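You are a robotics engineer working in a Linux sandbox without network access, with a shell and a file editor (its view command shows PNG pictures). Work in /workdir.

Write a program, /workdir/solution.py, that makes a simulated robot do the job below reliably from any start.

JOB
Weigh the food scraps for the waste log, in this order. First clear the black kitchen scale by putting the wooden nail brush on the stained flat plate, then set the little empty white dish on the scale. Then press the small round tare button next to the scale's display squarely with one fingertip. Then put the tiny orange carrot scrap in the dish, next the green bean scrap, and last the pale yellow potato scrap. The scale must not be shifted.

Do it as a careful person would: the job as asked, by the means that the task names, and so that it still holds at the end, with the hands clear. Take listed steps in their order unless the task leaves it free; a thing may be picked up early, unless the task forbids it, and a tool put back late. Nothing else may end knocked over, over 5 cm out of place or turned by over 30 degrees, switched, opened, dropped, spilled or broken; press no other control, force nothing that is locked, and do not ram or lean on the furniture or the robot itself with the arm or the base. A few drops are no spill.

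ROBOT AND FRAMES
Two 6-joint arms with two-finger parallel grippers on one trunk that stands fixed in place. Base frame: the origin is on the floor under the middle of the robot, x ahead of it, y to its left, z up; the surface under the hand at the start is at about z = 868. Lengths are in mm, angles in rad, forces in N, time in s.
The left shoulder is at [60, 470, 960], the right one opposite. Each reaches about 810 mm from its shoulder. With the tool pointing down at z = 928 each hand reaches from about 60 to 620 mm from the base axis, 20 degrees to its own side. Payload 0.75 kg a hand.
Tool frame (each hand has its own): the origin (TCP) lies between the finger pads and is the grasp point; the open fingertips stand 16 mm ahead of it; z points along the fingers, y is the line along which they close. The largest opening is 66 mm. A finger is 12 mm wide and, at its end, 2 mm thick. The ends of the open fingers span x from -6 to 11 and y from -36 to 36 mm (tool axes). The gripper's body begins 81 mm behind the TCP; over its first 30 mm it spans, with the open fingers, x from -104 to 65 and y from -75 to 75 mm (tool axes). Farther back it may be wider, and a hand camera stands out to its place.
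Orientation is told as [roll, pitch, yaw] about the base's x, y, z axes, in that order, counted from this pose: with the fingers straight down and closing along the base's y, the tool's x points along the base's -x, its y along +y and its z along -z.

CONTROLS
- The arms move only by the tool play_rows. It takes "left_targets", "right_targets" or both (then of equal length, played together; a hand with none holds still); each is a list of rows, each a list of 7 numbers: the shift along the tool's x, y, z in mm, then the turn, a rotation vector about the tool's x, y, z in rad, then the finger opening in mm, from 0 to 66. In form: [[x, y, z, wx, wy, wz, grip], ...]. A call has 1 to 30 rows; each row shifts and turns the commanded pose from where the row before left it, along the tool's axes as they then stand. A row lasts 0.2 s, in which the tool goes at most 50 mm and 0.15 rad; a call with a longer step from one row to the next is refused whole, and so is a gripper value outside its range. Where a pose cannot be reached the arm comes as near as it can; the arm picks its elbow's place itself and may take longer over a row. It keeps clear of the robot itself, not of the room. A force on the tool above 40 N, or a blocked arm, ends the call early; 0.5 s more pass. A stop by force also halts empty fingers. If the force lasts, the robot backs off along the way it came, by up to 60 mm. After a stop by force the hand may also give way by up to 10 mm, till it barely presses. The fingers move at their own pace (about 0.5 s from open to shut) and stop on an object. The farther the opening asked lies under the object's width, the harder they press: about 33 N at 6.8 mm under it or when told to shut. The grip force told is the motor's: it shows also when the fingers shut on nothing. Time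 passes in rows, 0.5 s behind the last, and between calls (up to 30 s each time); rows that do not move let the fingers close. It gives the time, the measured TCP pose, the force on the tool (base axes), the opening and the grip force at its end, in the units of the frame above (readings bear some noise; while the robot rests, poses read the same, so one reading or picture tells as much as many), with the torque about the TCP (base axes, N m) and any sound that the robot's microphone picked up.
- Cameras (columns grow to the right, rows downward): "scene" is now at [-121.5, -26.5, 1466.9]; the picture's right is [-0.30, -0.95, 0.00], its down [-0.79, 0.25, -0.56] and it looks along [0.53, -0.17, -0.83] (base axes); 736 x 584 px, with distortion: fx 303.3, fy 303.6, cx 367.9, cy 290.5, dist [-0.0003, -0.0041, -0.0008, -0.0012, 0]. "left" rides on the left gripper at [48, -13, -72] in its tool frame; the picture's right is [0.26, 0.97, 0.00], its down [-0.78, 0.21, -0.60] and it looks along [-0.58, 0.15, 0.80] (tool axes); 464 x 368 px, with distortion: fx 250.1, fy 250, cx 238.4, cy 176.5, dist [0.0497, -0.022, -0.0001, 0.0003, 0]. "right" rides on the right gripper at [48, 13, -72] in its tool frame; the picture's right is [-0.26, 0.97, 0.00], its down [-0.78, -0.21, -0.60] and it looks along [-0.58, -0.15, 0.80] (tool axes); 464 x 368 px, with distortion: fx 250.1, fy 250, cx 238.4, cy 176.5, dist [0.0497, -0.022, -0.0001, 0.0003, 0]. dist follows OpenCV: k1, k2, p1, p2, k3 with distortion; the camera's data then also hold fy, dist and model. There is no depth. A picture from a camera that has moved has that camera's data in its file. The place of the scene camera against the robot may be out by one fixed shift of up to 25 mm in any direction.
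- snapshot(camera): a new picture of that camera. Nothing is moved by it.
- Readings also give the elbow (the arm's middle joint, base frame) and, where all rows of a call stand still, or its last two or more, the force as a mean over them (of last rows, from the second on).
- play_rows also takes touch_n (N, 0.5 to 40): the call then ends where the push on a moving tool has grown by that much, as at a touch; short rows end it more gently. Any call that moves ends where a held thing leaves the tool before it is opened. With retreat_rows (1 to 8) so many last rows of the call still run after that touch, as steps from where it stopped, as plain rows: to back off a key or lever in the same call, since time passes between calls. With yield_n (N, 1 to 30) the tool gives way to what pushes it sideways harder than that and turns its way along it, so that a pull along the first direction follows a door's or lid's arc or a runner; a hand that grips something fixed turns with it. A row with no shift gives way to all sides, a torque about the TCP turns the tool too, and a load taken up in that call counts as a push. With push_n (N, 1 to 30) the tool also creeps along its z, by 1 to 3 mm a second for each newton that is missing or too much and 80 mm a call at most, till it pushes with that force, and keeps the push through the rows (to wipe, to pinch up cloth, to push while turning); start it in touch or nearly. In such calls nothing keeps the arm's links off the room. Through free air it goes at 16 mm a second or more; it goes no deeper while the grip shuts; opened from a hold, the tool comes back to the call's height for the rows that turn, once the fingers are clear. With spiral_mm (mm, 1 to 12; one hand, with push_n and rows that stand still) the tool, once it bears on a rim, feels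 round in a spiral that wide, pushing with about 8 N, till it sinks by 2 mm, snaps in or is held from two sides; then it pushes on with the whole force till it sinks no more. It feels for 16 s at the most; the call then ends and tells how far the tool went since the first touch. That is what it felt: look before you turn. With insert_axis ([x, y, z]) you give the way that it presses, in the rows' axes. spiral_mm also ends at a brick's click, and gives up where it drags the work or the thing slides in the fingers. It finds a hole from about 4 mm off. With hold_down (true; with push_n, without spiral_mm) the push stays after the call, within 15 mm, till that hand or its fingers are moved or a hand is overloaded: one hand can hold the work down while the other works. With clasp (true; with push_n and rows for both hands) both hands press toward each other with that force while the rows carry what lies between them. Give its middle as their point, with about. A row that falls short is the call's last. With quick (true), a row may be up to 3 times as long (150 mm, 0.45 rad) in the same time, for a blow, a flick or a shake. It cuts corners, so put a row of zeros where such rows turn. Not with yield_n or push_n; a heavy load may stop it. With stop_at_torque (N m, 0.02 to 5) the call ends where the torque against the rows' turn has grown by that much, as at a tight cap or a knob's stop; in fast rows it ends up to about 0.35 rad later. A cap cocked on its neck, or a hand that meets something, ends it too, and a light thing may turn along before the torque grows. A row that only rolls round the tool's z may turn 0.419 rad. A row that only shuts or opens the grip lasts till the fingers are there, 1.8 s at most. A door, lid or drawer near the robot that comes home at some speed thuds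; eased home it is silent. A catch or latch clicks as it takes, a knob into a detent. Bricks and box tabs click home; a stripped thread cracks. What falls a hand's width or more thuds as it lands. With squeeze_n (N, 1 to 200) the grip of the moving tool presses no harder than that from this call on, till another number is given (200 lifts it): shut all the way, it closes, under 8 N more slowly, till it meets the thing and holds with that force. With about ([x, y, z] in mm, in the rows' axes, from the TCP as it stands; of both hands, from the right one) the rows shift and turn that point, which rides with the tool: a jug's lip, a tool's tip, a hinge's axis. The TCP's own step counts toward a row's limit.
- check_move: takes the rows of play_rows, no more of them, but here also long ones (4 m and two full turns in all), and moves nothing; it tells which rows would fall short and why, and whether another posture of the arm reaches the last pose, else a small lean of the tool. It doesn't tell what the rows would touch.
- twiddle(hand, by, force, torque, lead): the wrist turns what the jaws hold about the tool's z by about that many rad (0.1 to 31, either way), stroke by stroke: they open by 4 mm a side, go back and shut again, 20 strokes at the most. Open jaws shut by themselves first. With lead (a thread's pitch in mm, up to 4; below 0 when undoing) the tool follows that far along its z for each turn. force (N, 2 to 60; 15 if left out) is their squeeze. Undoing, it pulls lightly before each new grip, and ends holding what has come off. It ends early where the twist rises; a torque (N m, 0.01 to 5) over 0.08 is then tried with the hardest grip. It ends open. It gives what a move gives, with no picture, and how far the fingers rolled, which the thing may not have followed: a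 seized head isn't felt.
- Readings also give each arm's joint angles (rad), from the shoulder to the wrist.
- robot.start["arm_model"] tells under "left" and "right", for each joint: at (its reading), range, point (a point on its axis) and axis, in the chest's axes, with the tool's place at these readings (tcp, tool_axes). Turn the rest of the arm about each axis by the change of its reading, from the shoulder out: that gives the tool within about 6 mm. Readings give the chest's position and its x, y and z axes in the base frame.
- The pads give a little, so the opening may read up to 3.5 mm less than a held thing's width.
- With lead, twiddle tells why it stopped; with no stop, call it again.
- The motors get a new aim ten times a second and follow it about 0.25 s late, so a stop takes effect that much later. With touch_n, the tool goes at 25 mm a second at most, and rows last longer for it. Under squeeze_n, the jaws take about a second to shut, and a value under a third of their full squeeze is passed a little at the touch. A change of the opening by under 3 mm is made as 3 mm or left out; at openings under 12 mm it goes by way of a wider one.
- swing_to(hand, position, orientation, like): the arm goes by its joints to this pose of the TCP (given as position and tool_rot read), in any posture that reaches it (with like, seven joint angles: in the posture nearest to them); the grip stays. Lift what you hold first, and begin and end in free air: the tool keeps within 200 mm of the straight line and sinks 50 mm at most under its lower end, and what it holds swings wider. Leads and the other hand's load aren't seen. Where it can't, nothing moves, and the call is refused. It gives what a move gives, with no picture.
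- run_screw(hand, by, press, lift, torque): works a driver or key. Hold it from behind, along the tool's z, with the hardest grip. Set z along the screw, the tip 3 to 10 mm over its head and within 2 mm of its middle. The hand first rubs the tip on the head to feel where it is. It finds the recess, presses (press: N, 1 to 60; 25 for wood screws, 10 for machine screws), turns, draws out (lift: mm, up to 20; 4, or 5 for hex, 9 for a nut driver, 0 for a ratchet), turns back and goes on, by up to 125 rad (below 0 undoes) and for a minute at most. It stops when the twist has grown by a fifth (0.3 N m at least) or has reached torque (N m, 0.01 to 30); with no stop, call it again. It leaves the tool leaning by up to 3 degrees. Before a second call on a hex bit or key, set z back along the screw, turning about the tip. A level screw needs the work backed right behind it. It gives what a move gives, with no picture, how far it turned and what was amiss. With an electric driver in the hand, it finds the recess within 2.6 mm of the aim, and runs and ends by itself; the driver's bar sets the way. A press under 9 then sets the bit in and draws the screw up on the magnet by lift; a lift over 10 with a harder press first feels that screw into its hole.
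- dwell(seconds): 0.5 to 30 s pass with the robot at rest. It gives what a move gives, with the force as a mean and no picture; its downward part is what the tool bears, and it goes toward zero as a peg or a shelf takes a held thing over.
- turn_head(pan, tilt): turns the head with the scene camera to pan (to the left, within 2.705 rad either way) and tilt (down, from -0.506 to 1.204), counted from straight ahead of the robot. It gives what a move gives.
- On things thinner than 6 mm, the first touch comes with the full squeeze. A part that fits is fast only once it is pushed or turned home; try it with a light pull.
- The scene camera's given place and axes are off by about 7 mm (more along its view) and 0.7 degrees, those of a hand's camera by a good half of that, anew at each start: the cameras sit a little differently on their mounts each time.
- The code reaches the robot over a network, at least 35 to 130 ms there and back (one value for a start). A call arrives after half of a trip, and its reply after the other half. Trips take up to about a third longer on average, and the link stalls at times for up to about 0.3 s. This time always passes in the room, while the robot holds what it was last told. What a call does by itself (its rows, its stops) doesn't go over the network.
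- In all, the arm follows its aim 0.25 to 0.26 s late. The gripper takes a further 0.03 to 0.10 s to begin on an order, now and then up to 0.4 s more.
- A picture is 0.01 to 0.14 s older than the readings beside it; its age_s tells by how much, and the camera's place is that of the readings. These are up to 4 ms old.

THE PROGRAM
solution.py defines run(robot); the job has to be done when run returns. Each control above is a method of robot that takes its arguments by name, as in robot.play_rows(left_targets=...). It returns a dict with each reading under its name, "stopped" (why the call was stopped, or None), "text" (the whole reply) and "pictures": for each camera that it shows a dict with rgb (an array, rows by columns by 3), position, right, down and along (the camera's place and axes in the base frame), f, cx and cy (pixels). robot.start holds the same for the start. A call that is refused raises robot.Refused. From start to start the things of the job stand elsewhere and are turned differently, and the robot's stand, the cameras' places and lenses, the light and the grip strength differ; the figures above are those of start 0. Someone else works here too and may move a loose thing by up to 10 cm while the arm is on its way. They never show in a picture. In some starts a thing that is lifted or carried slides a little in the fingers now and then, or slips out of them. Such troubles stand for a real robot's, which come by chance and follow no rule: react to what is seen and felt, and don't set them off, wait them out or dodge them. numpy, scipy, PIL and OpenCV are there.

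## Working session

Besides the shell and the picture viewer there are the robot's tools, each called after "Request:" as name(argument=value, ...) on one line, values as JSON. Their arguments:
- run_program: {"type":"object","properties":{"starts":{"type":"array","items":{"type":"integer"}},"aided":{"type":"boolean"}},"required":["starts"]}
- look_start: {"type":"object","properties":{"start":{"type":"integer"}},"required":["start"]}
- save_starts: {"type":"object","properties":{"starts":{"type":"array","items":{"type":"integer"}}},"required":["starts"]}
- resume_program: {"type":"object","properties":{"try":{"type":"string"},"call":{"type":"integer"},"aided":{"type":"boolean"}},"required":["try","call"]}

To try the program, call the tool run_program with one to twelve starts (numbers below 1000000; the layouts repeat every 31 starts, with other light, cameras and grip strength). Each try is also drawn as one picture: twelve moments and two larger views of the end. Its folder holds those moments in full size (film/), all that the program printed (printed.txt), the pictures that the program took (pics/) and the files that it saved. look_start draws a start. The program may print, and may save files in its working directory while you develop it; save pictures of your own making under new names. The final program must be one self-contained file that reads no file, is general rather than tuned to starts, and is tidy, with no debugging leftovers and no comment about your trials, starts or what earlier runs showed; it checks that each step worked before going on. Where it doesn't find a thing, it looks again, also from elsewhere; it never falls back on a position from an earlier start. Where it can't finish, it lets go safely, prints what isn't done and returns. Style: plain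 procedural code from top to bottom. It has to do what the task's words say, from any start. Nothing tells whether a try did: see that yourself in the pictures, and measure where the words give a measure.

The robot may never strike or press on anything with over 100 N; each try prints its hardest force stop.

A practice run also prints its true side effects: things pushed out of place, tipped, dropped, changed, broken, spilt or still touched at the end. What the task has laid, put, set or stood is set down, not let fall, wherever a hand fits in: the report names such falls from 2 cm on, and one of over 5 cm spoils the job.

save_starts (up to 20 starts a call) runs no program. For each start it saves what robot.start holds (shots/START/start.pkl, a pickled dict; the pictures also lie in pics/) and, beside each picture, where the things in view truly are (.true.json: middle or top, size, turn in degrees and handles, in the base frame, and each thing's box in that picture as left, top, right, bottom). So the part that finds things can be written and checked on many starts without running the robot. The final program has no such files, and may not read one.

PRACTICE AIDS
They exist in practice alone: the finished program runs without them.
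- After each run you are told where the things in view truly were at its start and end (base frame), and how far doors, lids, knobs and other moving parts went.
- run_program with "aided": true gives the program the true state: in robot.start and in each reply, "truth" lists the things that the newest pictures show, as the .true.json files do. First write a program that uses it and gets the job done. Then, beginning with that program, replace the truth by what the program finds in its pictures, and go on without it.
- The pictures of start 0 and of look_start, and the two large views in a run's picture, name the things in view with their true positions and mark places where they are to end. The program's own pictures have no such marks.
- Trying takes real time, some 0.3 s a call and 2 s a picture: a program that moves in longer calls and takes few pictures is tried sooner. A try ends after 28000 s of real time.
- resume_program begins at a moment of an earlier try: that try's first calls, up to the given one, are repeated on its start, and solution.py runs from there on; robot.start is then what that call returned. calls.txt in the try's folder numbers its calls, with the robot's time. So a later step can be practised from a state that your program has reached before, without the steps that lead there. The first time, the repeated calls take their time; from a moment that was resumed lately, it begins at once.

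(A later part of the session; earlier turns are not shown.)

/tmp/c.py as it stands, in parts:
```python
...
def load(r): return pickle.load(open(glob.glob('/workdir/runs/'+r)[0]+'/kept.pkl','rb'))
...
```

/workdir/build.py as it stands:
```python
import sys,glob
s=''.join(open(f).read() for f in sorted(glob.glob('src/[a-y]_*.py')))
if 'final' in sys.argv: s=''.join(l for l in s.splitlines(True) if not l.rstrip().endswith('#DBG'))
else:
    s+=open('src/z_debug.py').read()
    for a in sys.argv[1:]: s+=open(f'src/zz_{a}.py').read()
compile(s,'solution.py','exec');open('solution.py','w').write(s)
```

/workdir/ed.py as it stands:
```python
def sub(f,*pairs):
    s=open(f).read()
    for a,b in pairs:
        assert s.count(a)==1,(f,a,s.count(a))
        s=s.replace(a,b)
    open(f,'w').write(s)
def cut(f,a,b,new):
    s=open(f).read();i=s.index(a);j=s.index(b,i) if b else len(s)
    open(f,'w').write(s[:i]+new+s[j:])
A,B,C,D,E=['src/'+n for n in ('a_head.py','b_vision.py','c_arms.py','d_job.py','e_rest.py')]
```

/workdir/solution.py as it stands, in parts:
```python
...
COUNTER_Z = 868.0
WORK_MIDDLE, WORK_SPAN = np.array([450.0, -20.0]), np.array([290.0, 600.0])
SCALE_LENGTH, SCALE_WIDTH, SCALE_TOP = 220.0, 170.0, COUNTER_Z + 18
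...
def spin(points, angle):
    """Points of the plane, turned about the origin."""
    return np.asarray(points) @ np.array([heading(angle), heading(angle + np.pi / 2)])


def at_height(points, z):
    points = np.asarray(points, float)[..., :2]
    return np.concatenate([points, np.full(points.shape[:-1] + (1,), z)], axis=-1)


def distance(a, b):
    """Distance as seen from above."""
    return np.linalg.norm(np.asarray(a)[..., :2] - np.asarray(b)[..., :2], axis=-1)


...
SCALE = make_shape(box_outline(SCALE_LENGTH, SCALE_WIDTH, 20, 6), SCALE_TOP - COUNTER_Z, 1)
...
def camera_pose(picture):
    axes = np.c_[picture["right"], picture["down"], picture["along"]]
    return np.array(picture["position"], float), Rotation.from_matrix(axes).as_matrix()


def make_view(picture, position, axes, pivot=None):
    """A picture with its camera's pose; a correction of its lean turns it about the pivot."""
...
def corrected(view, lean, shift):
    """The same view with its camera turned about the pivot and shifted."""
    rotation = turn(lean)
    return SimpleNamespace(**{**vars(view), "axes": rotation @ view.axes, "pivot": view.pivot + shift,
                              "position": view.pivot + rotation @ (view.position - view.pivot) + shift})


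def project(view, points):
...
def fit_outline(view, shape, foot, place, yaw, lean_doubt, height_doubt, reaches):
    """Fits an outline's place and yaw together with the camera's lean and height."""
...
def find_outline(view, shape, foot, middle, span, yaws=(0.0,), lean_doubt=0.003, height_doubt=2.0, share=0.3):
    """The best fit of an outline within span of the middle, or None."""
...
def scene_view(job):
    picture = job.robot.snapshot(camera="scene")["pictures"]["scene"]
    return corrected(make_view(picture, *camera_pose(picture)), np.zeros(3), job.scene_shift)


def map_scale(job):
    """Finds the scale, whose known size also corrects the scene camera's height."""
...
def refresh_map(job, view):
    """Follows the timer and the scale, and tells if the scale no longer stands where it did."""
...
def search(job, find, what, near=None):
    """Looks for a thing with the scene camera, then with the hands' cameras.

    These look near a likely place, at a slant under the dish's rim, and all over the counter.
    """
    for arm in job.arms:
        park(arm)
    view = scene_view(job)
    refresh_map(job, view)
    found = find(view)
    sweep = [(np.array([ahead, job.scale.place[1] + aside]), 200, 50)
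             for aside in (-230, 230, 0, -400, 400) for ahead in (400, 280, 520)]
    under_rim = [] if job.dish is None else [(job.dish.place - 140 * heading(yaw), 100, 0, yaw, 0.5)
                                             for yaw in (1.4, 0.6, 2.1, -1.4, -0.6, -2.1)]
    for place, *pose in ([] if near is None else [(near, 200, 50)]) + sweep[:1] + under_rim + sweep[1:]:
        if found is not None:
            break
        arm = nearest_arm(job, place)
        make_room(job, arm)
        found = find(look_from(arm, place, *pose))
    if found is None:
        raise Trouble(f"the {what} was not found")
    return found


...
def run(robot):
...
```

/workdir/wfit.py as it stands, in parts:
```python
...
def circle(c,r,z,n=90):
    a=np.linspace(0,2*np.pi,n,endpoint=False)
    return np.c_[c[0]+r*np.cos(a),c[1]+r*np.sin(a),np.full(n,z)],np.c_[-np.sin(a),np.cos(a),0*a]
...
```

View /workdir/v/a.png

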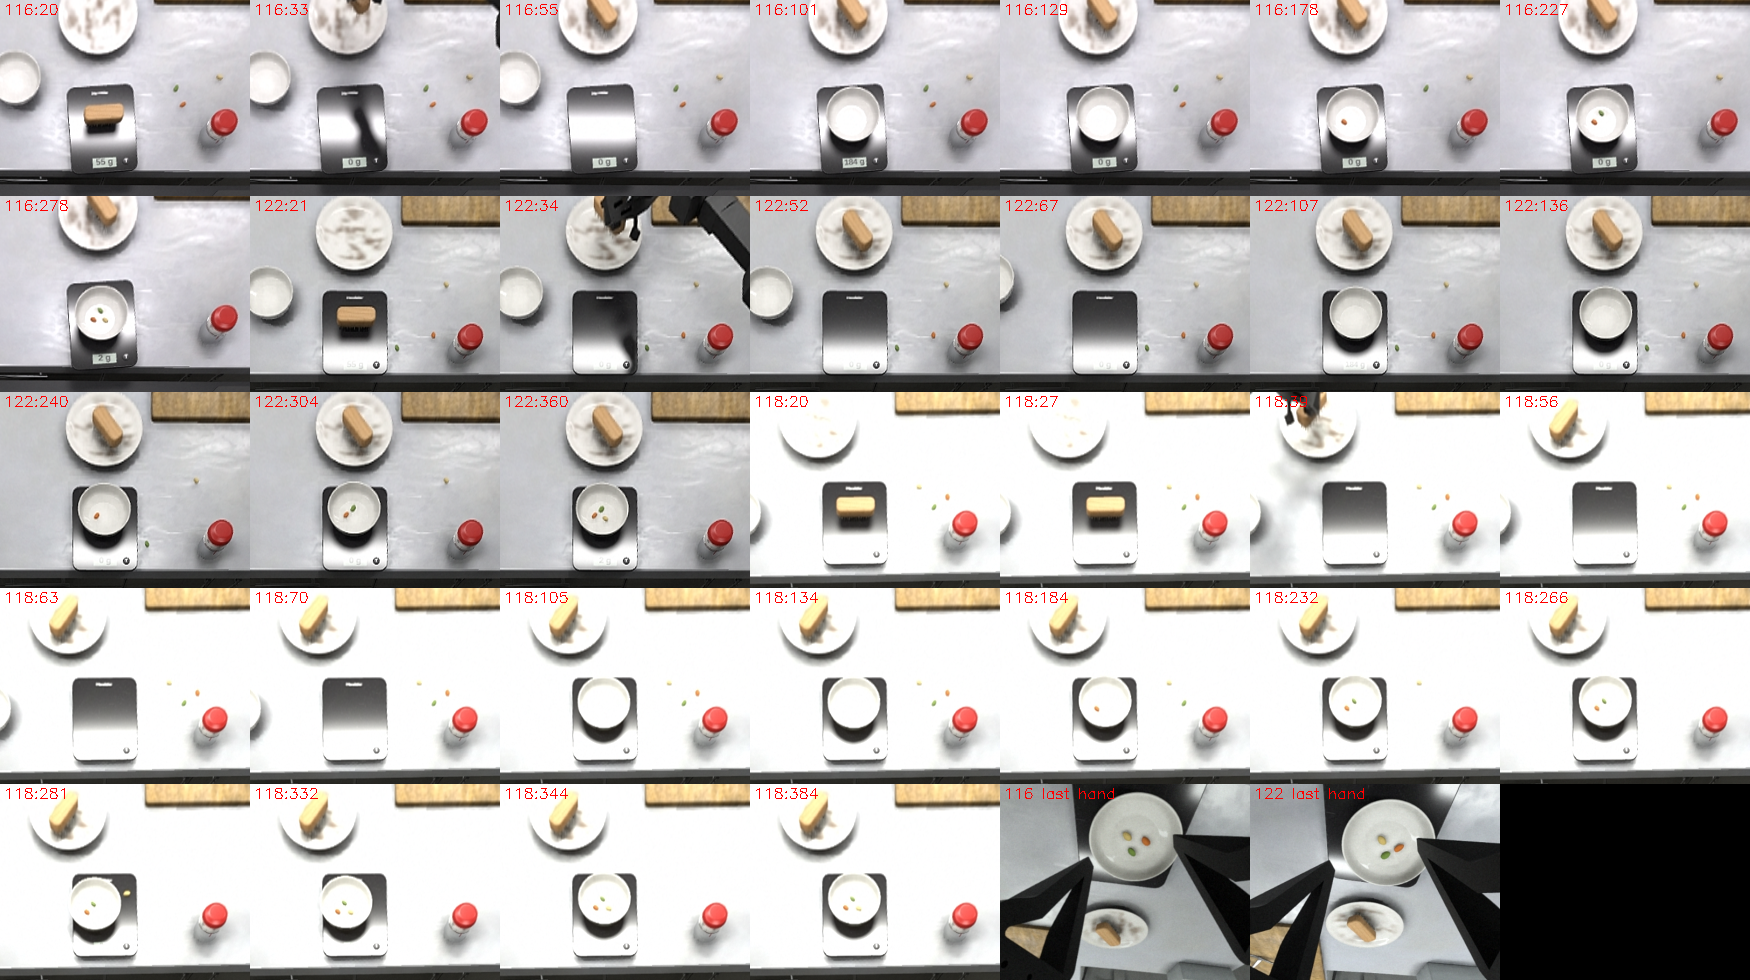

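```bash
cd /workdir && cat > /tmp/r.py <<'EOF'
import sys,glob,json,numpy as np,cv2
sys.path.insert(0,'/workdir')
from solution import *
def pic(f):
    c=json.load(open(f[:-4]+'.json'));c['rgb']=cv2.imread(f)[...,::-1];return c
fs=sorted(glob.glob('runs/031_start116/pics/*_scene.png'))[1:]
p=pic(fs[0]);v=make_view(p,*camera_pose(p))
s=find_outline(v, SCALE, COUNTER_Z, WORK_MIDDLE, WORK_SPAN,np.radians(np.arange(-60, 61, 3)), height_doubt=20.0)
print('first',s.place.round(1),np.degrees(s.yaw).round(1),s.shift.round(1),s.lean.round(4),round(s.share,2),round(s.quality,2))
job=SimpleNamespace(scale=s,timer=None);sh=s.shift
tiles=[]
def draw(v,fit,col,im):
    for q in project(fit.view,at_height(fit.place+spin(SCALE.points,fit.yaw),SCALE_TOP)):
        cv2.circle(im,tuple(np.round((q+.5)*5-.5).astype(int)),1,col,-1)
for f in fs:
    p=pic(f);v=corrected(make_view(p,*camera_pose(p)),np.zeros(3),sh)
    a=fit_outline(v, SCALE, COUNTER_Z, job.scale.place, job.scale.yaw, 0.003, 2.0, (3, 2, 2))
    b=find_outline(v, SCALE, COUNTER_Z, job.scale.place, 120,job.scale.yaw + np.radians(np.arange(-30, 31, 3)), share=0.1)
    print(f[-13:],a.place.round(1),round(a.share,2),'|',b and (b.place.round(1),round(b.share,2)))
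    old=job.scale
    refresh_map(job,v)
    if job.scale is not old or f==fs[0]:
        im=cv2.resize(p['rgb'][...,::-1],None,fx=5,fy=5,interpolation=cv2.INTER_CUBIC)
        draw(v,old,(0,0,255),im);draw(v,job.scale,(0,255,0),im)
        c=(project(v,at_height(s.place,SCALE_TOP))*5).astype(int)
        tiles.append(im[c[1]-260:c[1]+260,c[0]-260:c[0]+260])
cv2.imwrite('v/a.png',np.hstack(tiles))
EOF
python3 /tmp/r.py
```

```text
first [293.9 -94.3] 3.7 [ -0.   -0.  -21.9] [0.0011 0.0003 0.    ] 0.68 0.68
005_scene.png [285.9 -94.6] 0.72 | (array([283.5, -94.7]), np.float64(0.74))
The scale has shifted by 8 mm.
020_scene.png [283.1 -94.6] 0.75 | (array([283.9, -94.7]), np.float64(0.75))
021_scene.png [283.2 -94.7] 0.75 | (array([284.1, -94.7]), np.float64(0.75))
033_scene.png [283.9 -94.7] 0.71 | (array([283.9, -94.7]), np.float64(0.71))
055_scene.png [283.3 -94.7] 0.76 | (array([283.3, -94.7]), np.float64(0.76))
056_scene.png [282.6 -94.6] 0.75 | (array([282.6, -94.6]), np.float64(0.75))
057_scene.png [283.2 -94.7] 0.75 | (array([283.2, -94.7]), np.float64(0.75))
101_scene.png [283.3 -94.7] 0.73 | (array([283.3, -94.7]), np.float64(0.73))
129_scene.png [284.3 -94.6] 0.73 | (array([284.3, -94.6]), np.float64(0.73))
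130_scene.png [283.2 -94.6] 0.75 | (array([283.2, -94.6]), np.float64(0.75))
131_scene.png [284.2 -94.6] 0.74 | (array([284.2, -94.6]), np.float64(0.74))
178_scene.png [283.3 -94.7] 0.76 | (array([283.3, -94.7]), np.float64(0.76))
179_scene.png [285.4 -94.6] 0.71 | (array([286.5, -94.6]), np.float64(0.71))
180_scene.png [283.1 -94.7] 0.75 | (array([283.1, -94.7]), np.float64(0.75))
227_scene.png [283.5 -94.7] 0.74 | (array([283.5, -94.7]), np.float64(0.74))
228_scene.png [283.8 -94.7] 0.75 | (array([283.8, -94.7]), np.float64(0.75))
229_scene.png [283.2 -94.6] 0.74 | (array([283.2, -94.6]), np.float64(0.74))
278_scene.png [283.2 -94.6] 0.75 | (array([283.2, -94.6]), np.float64(0.75))
279_scene.png [284.  -94.6] 0.75 | (array([285.5, -94.6]), np.float64(0.75))
280_scene.png [283.7 -94.6] 0.73 | (array([284.3, -94.6]), np.float64(0.75))
```

View /workdir/v/a.png

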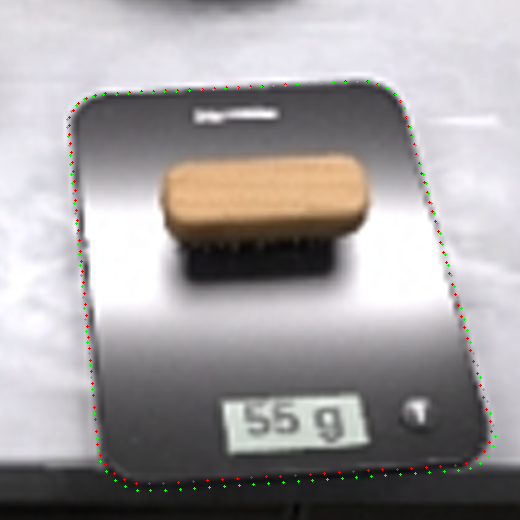

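```bash
cd /workdir && sed -n '/^def map_scale/,/^def look_from/p' src/d_job.py; cat > /tmp/r.py <<'EOF'
import sys,glob,json,numpy as np,cv2
sys.path.insert(0,'/workdir')
from solution import *
from multiprocessing import Pool
def pic(f):
    c=json.load(open(f[:-4]+'.json'));c['rgb']=cv2.imread(f)[...,::-1];return c
def one(run):
    fs=sorted(glob.glob(run+'/pics/*_scene.png'))[1:]
    if len(fs)<5: return ''
    V=[make_view(p,*camera_pose(p)) for p in map(pic,fs)]
    s=find_outline(V[0], SCALE, COUNTER_Z, WORK_MIDDLE, WORK_SPAN,np.radians(np.arange(-60, 61, 3)), height_doubt=20.0)
    def dev(s,sh,hd):
        fits=[fit_outline(corrected(v,np.zeros(3),sh), SCALE, COUNTER_Z, s.place, s.yaw, 0.003, hd, (3, 2, 2)) for v in V[1::2]]
        return max(distance(a.place,s.place) for a in fits)
    d0=dev(s,s.shift,2.0)
    sh=s.shift;hs=[sh[2]];t=s
    for _ in range(2):
        t=fit_outline(corrected(V[0],np.zeros(3),sh), SCALE, COUNTER_Z, t.place, t.yaw, 0.003, 20.0, (3, 2, 2))
        sh=sh+t.shift;hs.append(sh[2])
    return (run[5:],np.round(hs,1).tolist(),round(s.share,2),round(t.share,2),round(float(d0),1),round(float(dev(t,sh,2.0)),1),round(float(dev(t,sh,0.2)),1))
if __name__=='__main__':
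    cv2.setNumThreads(1)
    runs=sorted(glob.glob('runs/02[3-8]_start*')+glob.glob('runs/03*_start*'))
    R=[r for r in Pool(2).map(one,runs) if r]
    for r in R:
        if abs(r[1][-1]-r[1][0])>3 or max(r[4:])>4: print(r)
    print(len(R),np.percentile([r[4:] for r in R],[50,90,100],axis=0))
EOF
OMP_NUM_THREADS=1 python3 /tmp/r.py
```

```text
def map_scale(job):
    """Finds the scale, whose known size also corrects the scene camera's height."""
    for pan, tilt in ((0.0, 0.9), (0.3, 0.8), (-0.3, 0.8), (0.0, 1.1)):
        job.robot.turn_head(pan=pan, tilt=tilt)
        job.scale = find_outline(scene_view(job), SCALE, COUNTER_Z, WORK_MIDDLE, WORK_SPAN,
                                 np.radians(np.arange(-60, 61, 3)), height_doubt=20.0)
        if job.scale is not None:
            job.scene_shift = job.scale.shift
            log('scale', job.scale.place, np.degrees(job.scale.yaw), job.scale.shift[2], job.scale.quality)  #DBG
            anchor(job)  #DBG
            return
    raise Trouble("the scale was not found")


def refresh_map(job, view):
    """Follows the timer and the scale, and tells if the scale no longer stands where it did."""
    timer = find_timer(view)
    job.timer = job.timer if timer is None else timer
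    scale = fit_outline(view, SCALE, COUNTER_Z, job.scale.place, job.scale.yaw, 0.003, 2.0, (3, 2, 2))
    scale = find_outline(view, SCALE, COUNTER_Z, job.scale.place, 120,
                         job.scale.yaw + np.radians(np.arange(-30, 31, 3)), share=scale.share + 0.1) or scale
    if scale.share > 0.55 and distance(scale.place, job.scale.place) > 6:
        print(f"The scale has shifted by {distance(scale.place, job.scale.place):.0f} mm.")
        job.scale = scale


def look_from(arm, place, height, back, yaw=None, slant=0.0):
('023_start10', [-1.4, -1.3, -1.3], np.float64(0.79), np.float64(0.79), 13.8, 13.8, 10.0)
('023_start19', [6.1, 6.2, 6.2], np.float64(0.84), np.float64(0.84), 4.0, 4.0, 4.3)
('025_start39', [-0.4, -0.4, -0.6], np.float64(0.92), np.float64(0.87), 5.8, 6.1, 6.2)
('025_start42', [1.3, 2.6, 2.9], np.float64(0.85), np.float64(0.66), 5.7, 1.6, 1.7)
('025_start49', [-12.1, -12.3, -12.3], np.float64(0.81), np.float64(0.81), 4.6, 4.4, 4.7)
('025_start51', [-15.6, -15.4, -15.4], np.float64(0.8), np.float64(0.8), 4.1, 3.6, 3.5)
('027_start34', [-6.1, -6.1, -6.1], np.float64(0.81), np.float64(0.81), 5.3, 5.9, 6.4)
('028_start60', [-10.3, -10.5, -10.5], np.float64(0.88), np.float64(0.86), 5.8, 6.3, 6.0)
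('030_start103', [-8.4, -8.5, -8.5], np.float64(0.91), np.float64(0.89), 8.3, 8.4, 8.7)
('030_start107', [-17.4, -18.3, -18.4], np.float64(0.9), np.float64(0.65), 4.5, 1.6, 1.6)
('031_start116', [-21.9, -29.4, -29.9], np.float64(0.68), np.float64(0.72), 11.1, 0.5, 0.5)
('031_start121', [-18.6, -19.2, -19.2], np.float64(0.81), np.float64(0.82), 4.3, 0.8, 0.8)
78 [[ 1.45  1.25  1.4 ]
 [ 4.53  3.32  3.36]
 [13.8  13.8  10.  ]]
```

```bash
cd /workdir && cat > /tmp/x.py <<'EOF'
from ed import *
sub(D,("""        job.scale = find_outline(scene_view(job), SCALE, COUNTER_Z, WORK_MIDDLE, WORK_SPAN,
                                 np.radians(np.arange(-60, 61, 3)), height_doubt=20.0)
        if job.scale is not None:
            job.scene_shift = job.scale.shift
""","""        view = scene_view(job)
        job.scale = find_outline(view, SCALE, COUNTER_Z, WORK_MIDDLE, WORK_SPAN,
                                 np.radians(np.arange(-60, 61, 3)), height_doubt=20.0)
        if job.scale is not None:
            job.scene_shift = job.scale.shift
            for _ in range(2):
                job.scale = fit_outline(corrected(view, np.zeros(3), job.scene_shift), SCALE, COUNTER_Z,
                                        job.scale.place, job.scale.yaw, 0.003, 20.0, (3, 2, 2))
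                job.scene_shift = job.scene_shift + job.scale.shift
"""))
EOF
PYTHONPATH=.:$PYTHONPATH python3 /tmp/x.py && python3 build.py final && cat > /tmp/r.py <<'EOF'
import sys,glob,json,numpy as np,cv2,io,contextlib
sys.path.insert(0,'/workdir')
from solution import *
from multiprocessing import Pool
def pic(f):
    c=json.load(open(f[:-4]+'.json'));c['rgb']=cv2.imread(f)[...,::-1];return c
def one(run):
    fs=sorted(glob.glob(run+'/pics/*_scene.png'))[1:]
    if len(fs)<5: return ''
    it=iter(fs)
    robot=SimpleNamespace(turn_head=lambda **k:None,snapshot=lambda camera:{'pictures':{'scene':pic(next(it))}})
    job=SimpleNamespace(robot=robot,scene_shift=np.zeros(3),timer=None)
    map_scale(job);out=[]
    for f in fs[1:]:
        b=io.StringIO()
        with contextlib.redirect_stdout(b): refresh_map(job,scene_view(job))
        if b.getvalue(): out.append((f[-13:],b.getvalue().strip()))
    return run,out
if __name__=='__main__':
    cv2.setNumThreads(1)
    runs=sorted(glob.glob('runs/02[3-8]_start*')+glob.glob('runs/03*_start*'))
    R=[r for r in Pool(2).map(one,runs) if r]
    print(len(R),[r for r in R if r[1]])
EOF
time OMP_NUM_THREADS=1 python3 /tmp/r.py
```

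```text
78 [('runs/023_start10', [('535_scene.png', 'The scale has shifted by 6 mm.'), ('703_scene.png', 'The scale has shifted by 6 mm.')]), ('runs/025_start39', [('088_scene.png', 'The scale has shifted by 6 mm.')]), ('runs/028_start60', [('078_scene.png', 'The scale has shifted by 6 mm.')]), ('runs/030_start107', [('114_scene.png', 'The scale has shifted by 7 mm.')]), ('runs/030_start110', [('020_scene.png', 'The scale has shifted by 8 mm.')])]
real	8m49.456s
user	17m8.283s
sys	0m4.421s
```

```bash
cd /workdir && cat > /tmp/x.py <<'EOF'
from ed import *
sub(D,("""        job.scale = find_outline(view, SCALE, COUNTER_Z, WORK_MIDDLE, WORK_SPAN,
                                 np.radians(np.arange(-60, 61, 3)), height_doubt=20.0)
        if job.scale is not None:
            job.scene_shift = job.scale.shift
            for _ in range(2):
                job.scale = fit_outline(corrected(view, np.zeros(3), job.scene_shift), SCALE, COUNTER_Z,
                                        job.scale.place, job.scale.yaw, 0.003, 20.0, (3, 2, 2))
                job.scene_shift = job.scene_shift + job.scale.shift
""","""        first = find_outline(view, SCALE, COUNTER_Z, WORK_MIDDLE, WORK_SPAN,
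                             np.radians(np.arange(-60, 61, 3)), height_doubt=20.0)
        if first is not None:
            second = fit_outline(corrected(view, np.zeros(3), first.shift), SCALE, COUNTER_Z,
                                 first.place, first.yaw, 0.003, 20.0, (3, 2, 2))
            second.shift = second.shift + first.shift
            job.scale = max(first, second, key=lambda fit: fit.share)
            job.scene_shift = job.scale.shift
"""),
("distance(scale.place, job.scale.place) > 6:","distance(scale.place, job.scale.place) > 10:"))
EOF
PYTHONPATH=.:$PYTHONPATH python3 /tmp/x.py && python3 build.py final && python3 /tmp/unused.py && sed -i "s/for f in fs\[1:\]:/for f in fs[1:14]:/" /tmp/r.py && time OMP_NUM_THREADS=1 python3 /tmp/r.py
```

```text
unused top ['run']
unused attrs set()
78 []
real	5m24.645s
user	10m32.248s
sys	0m3.914s
```

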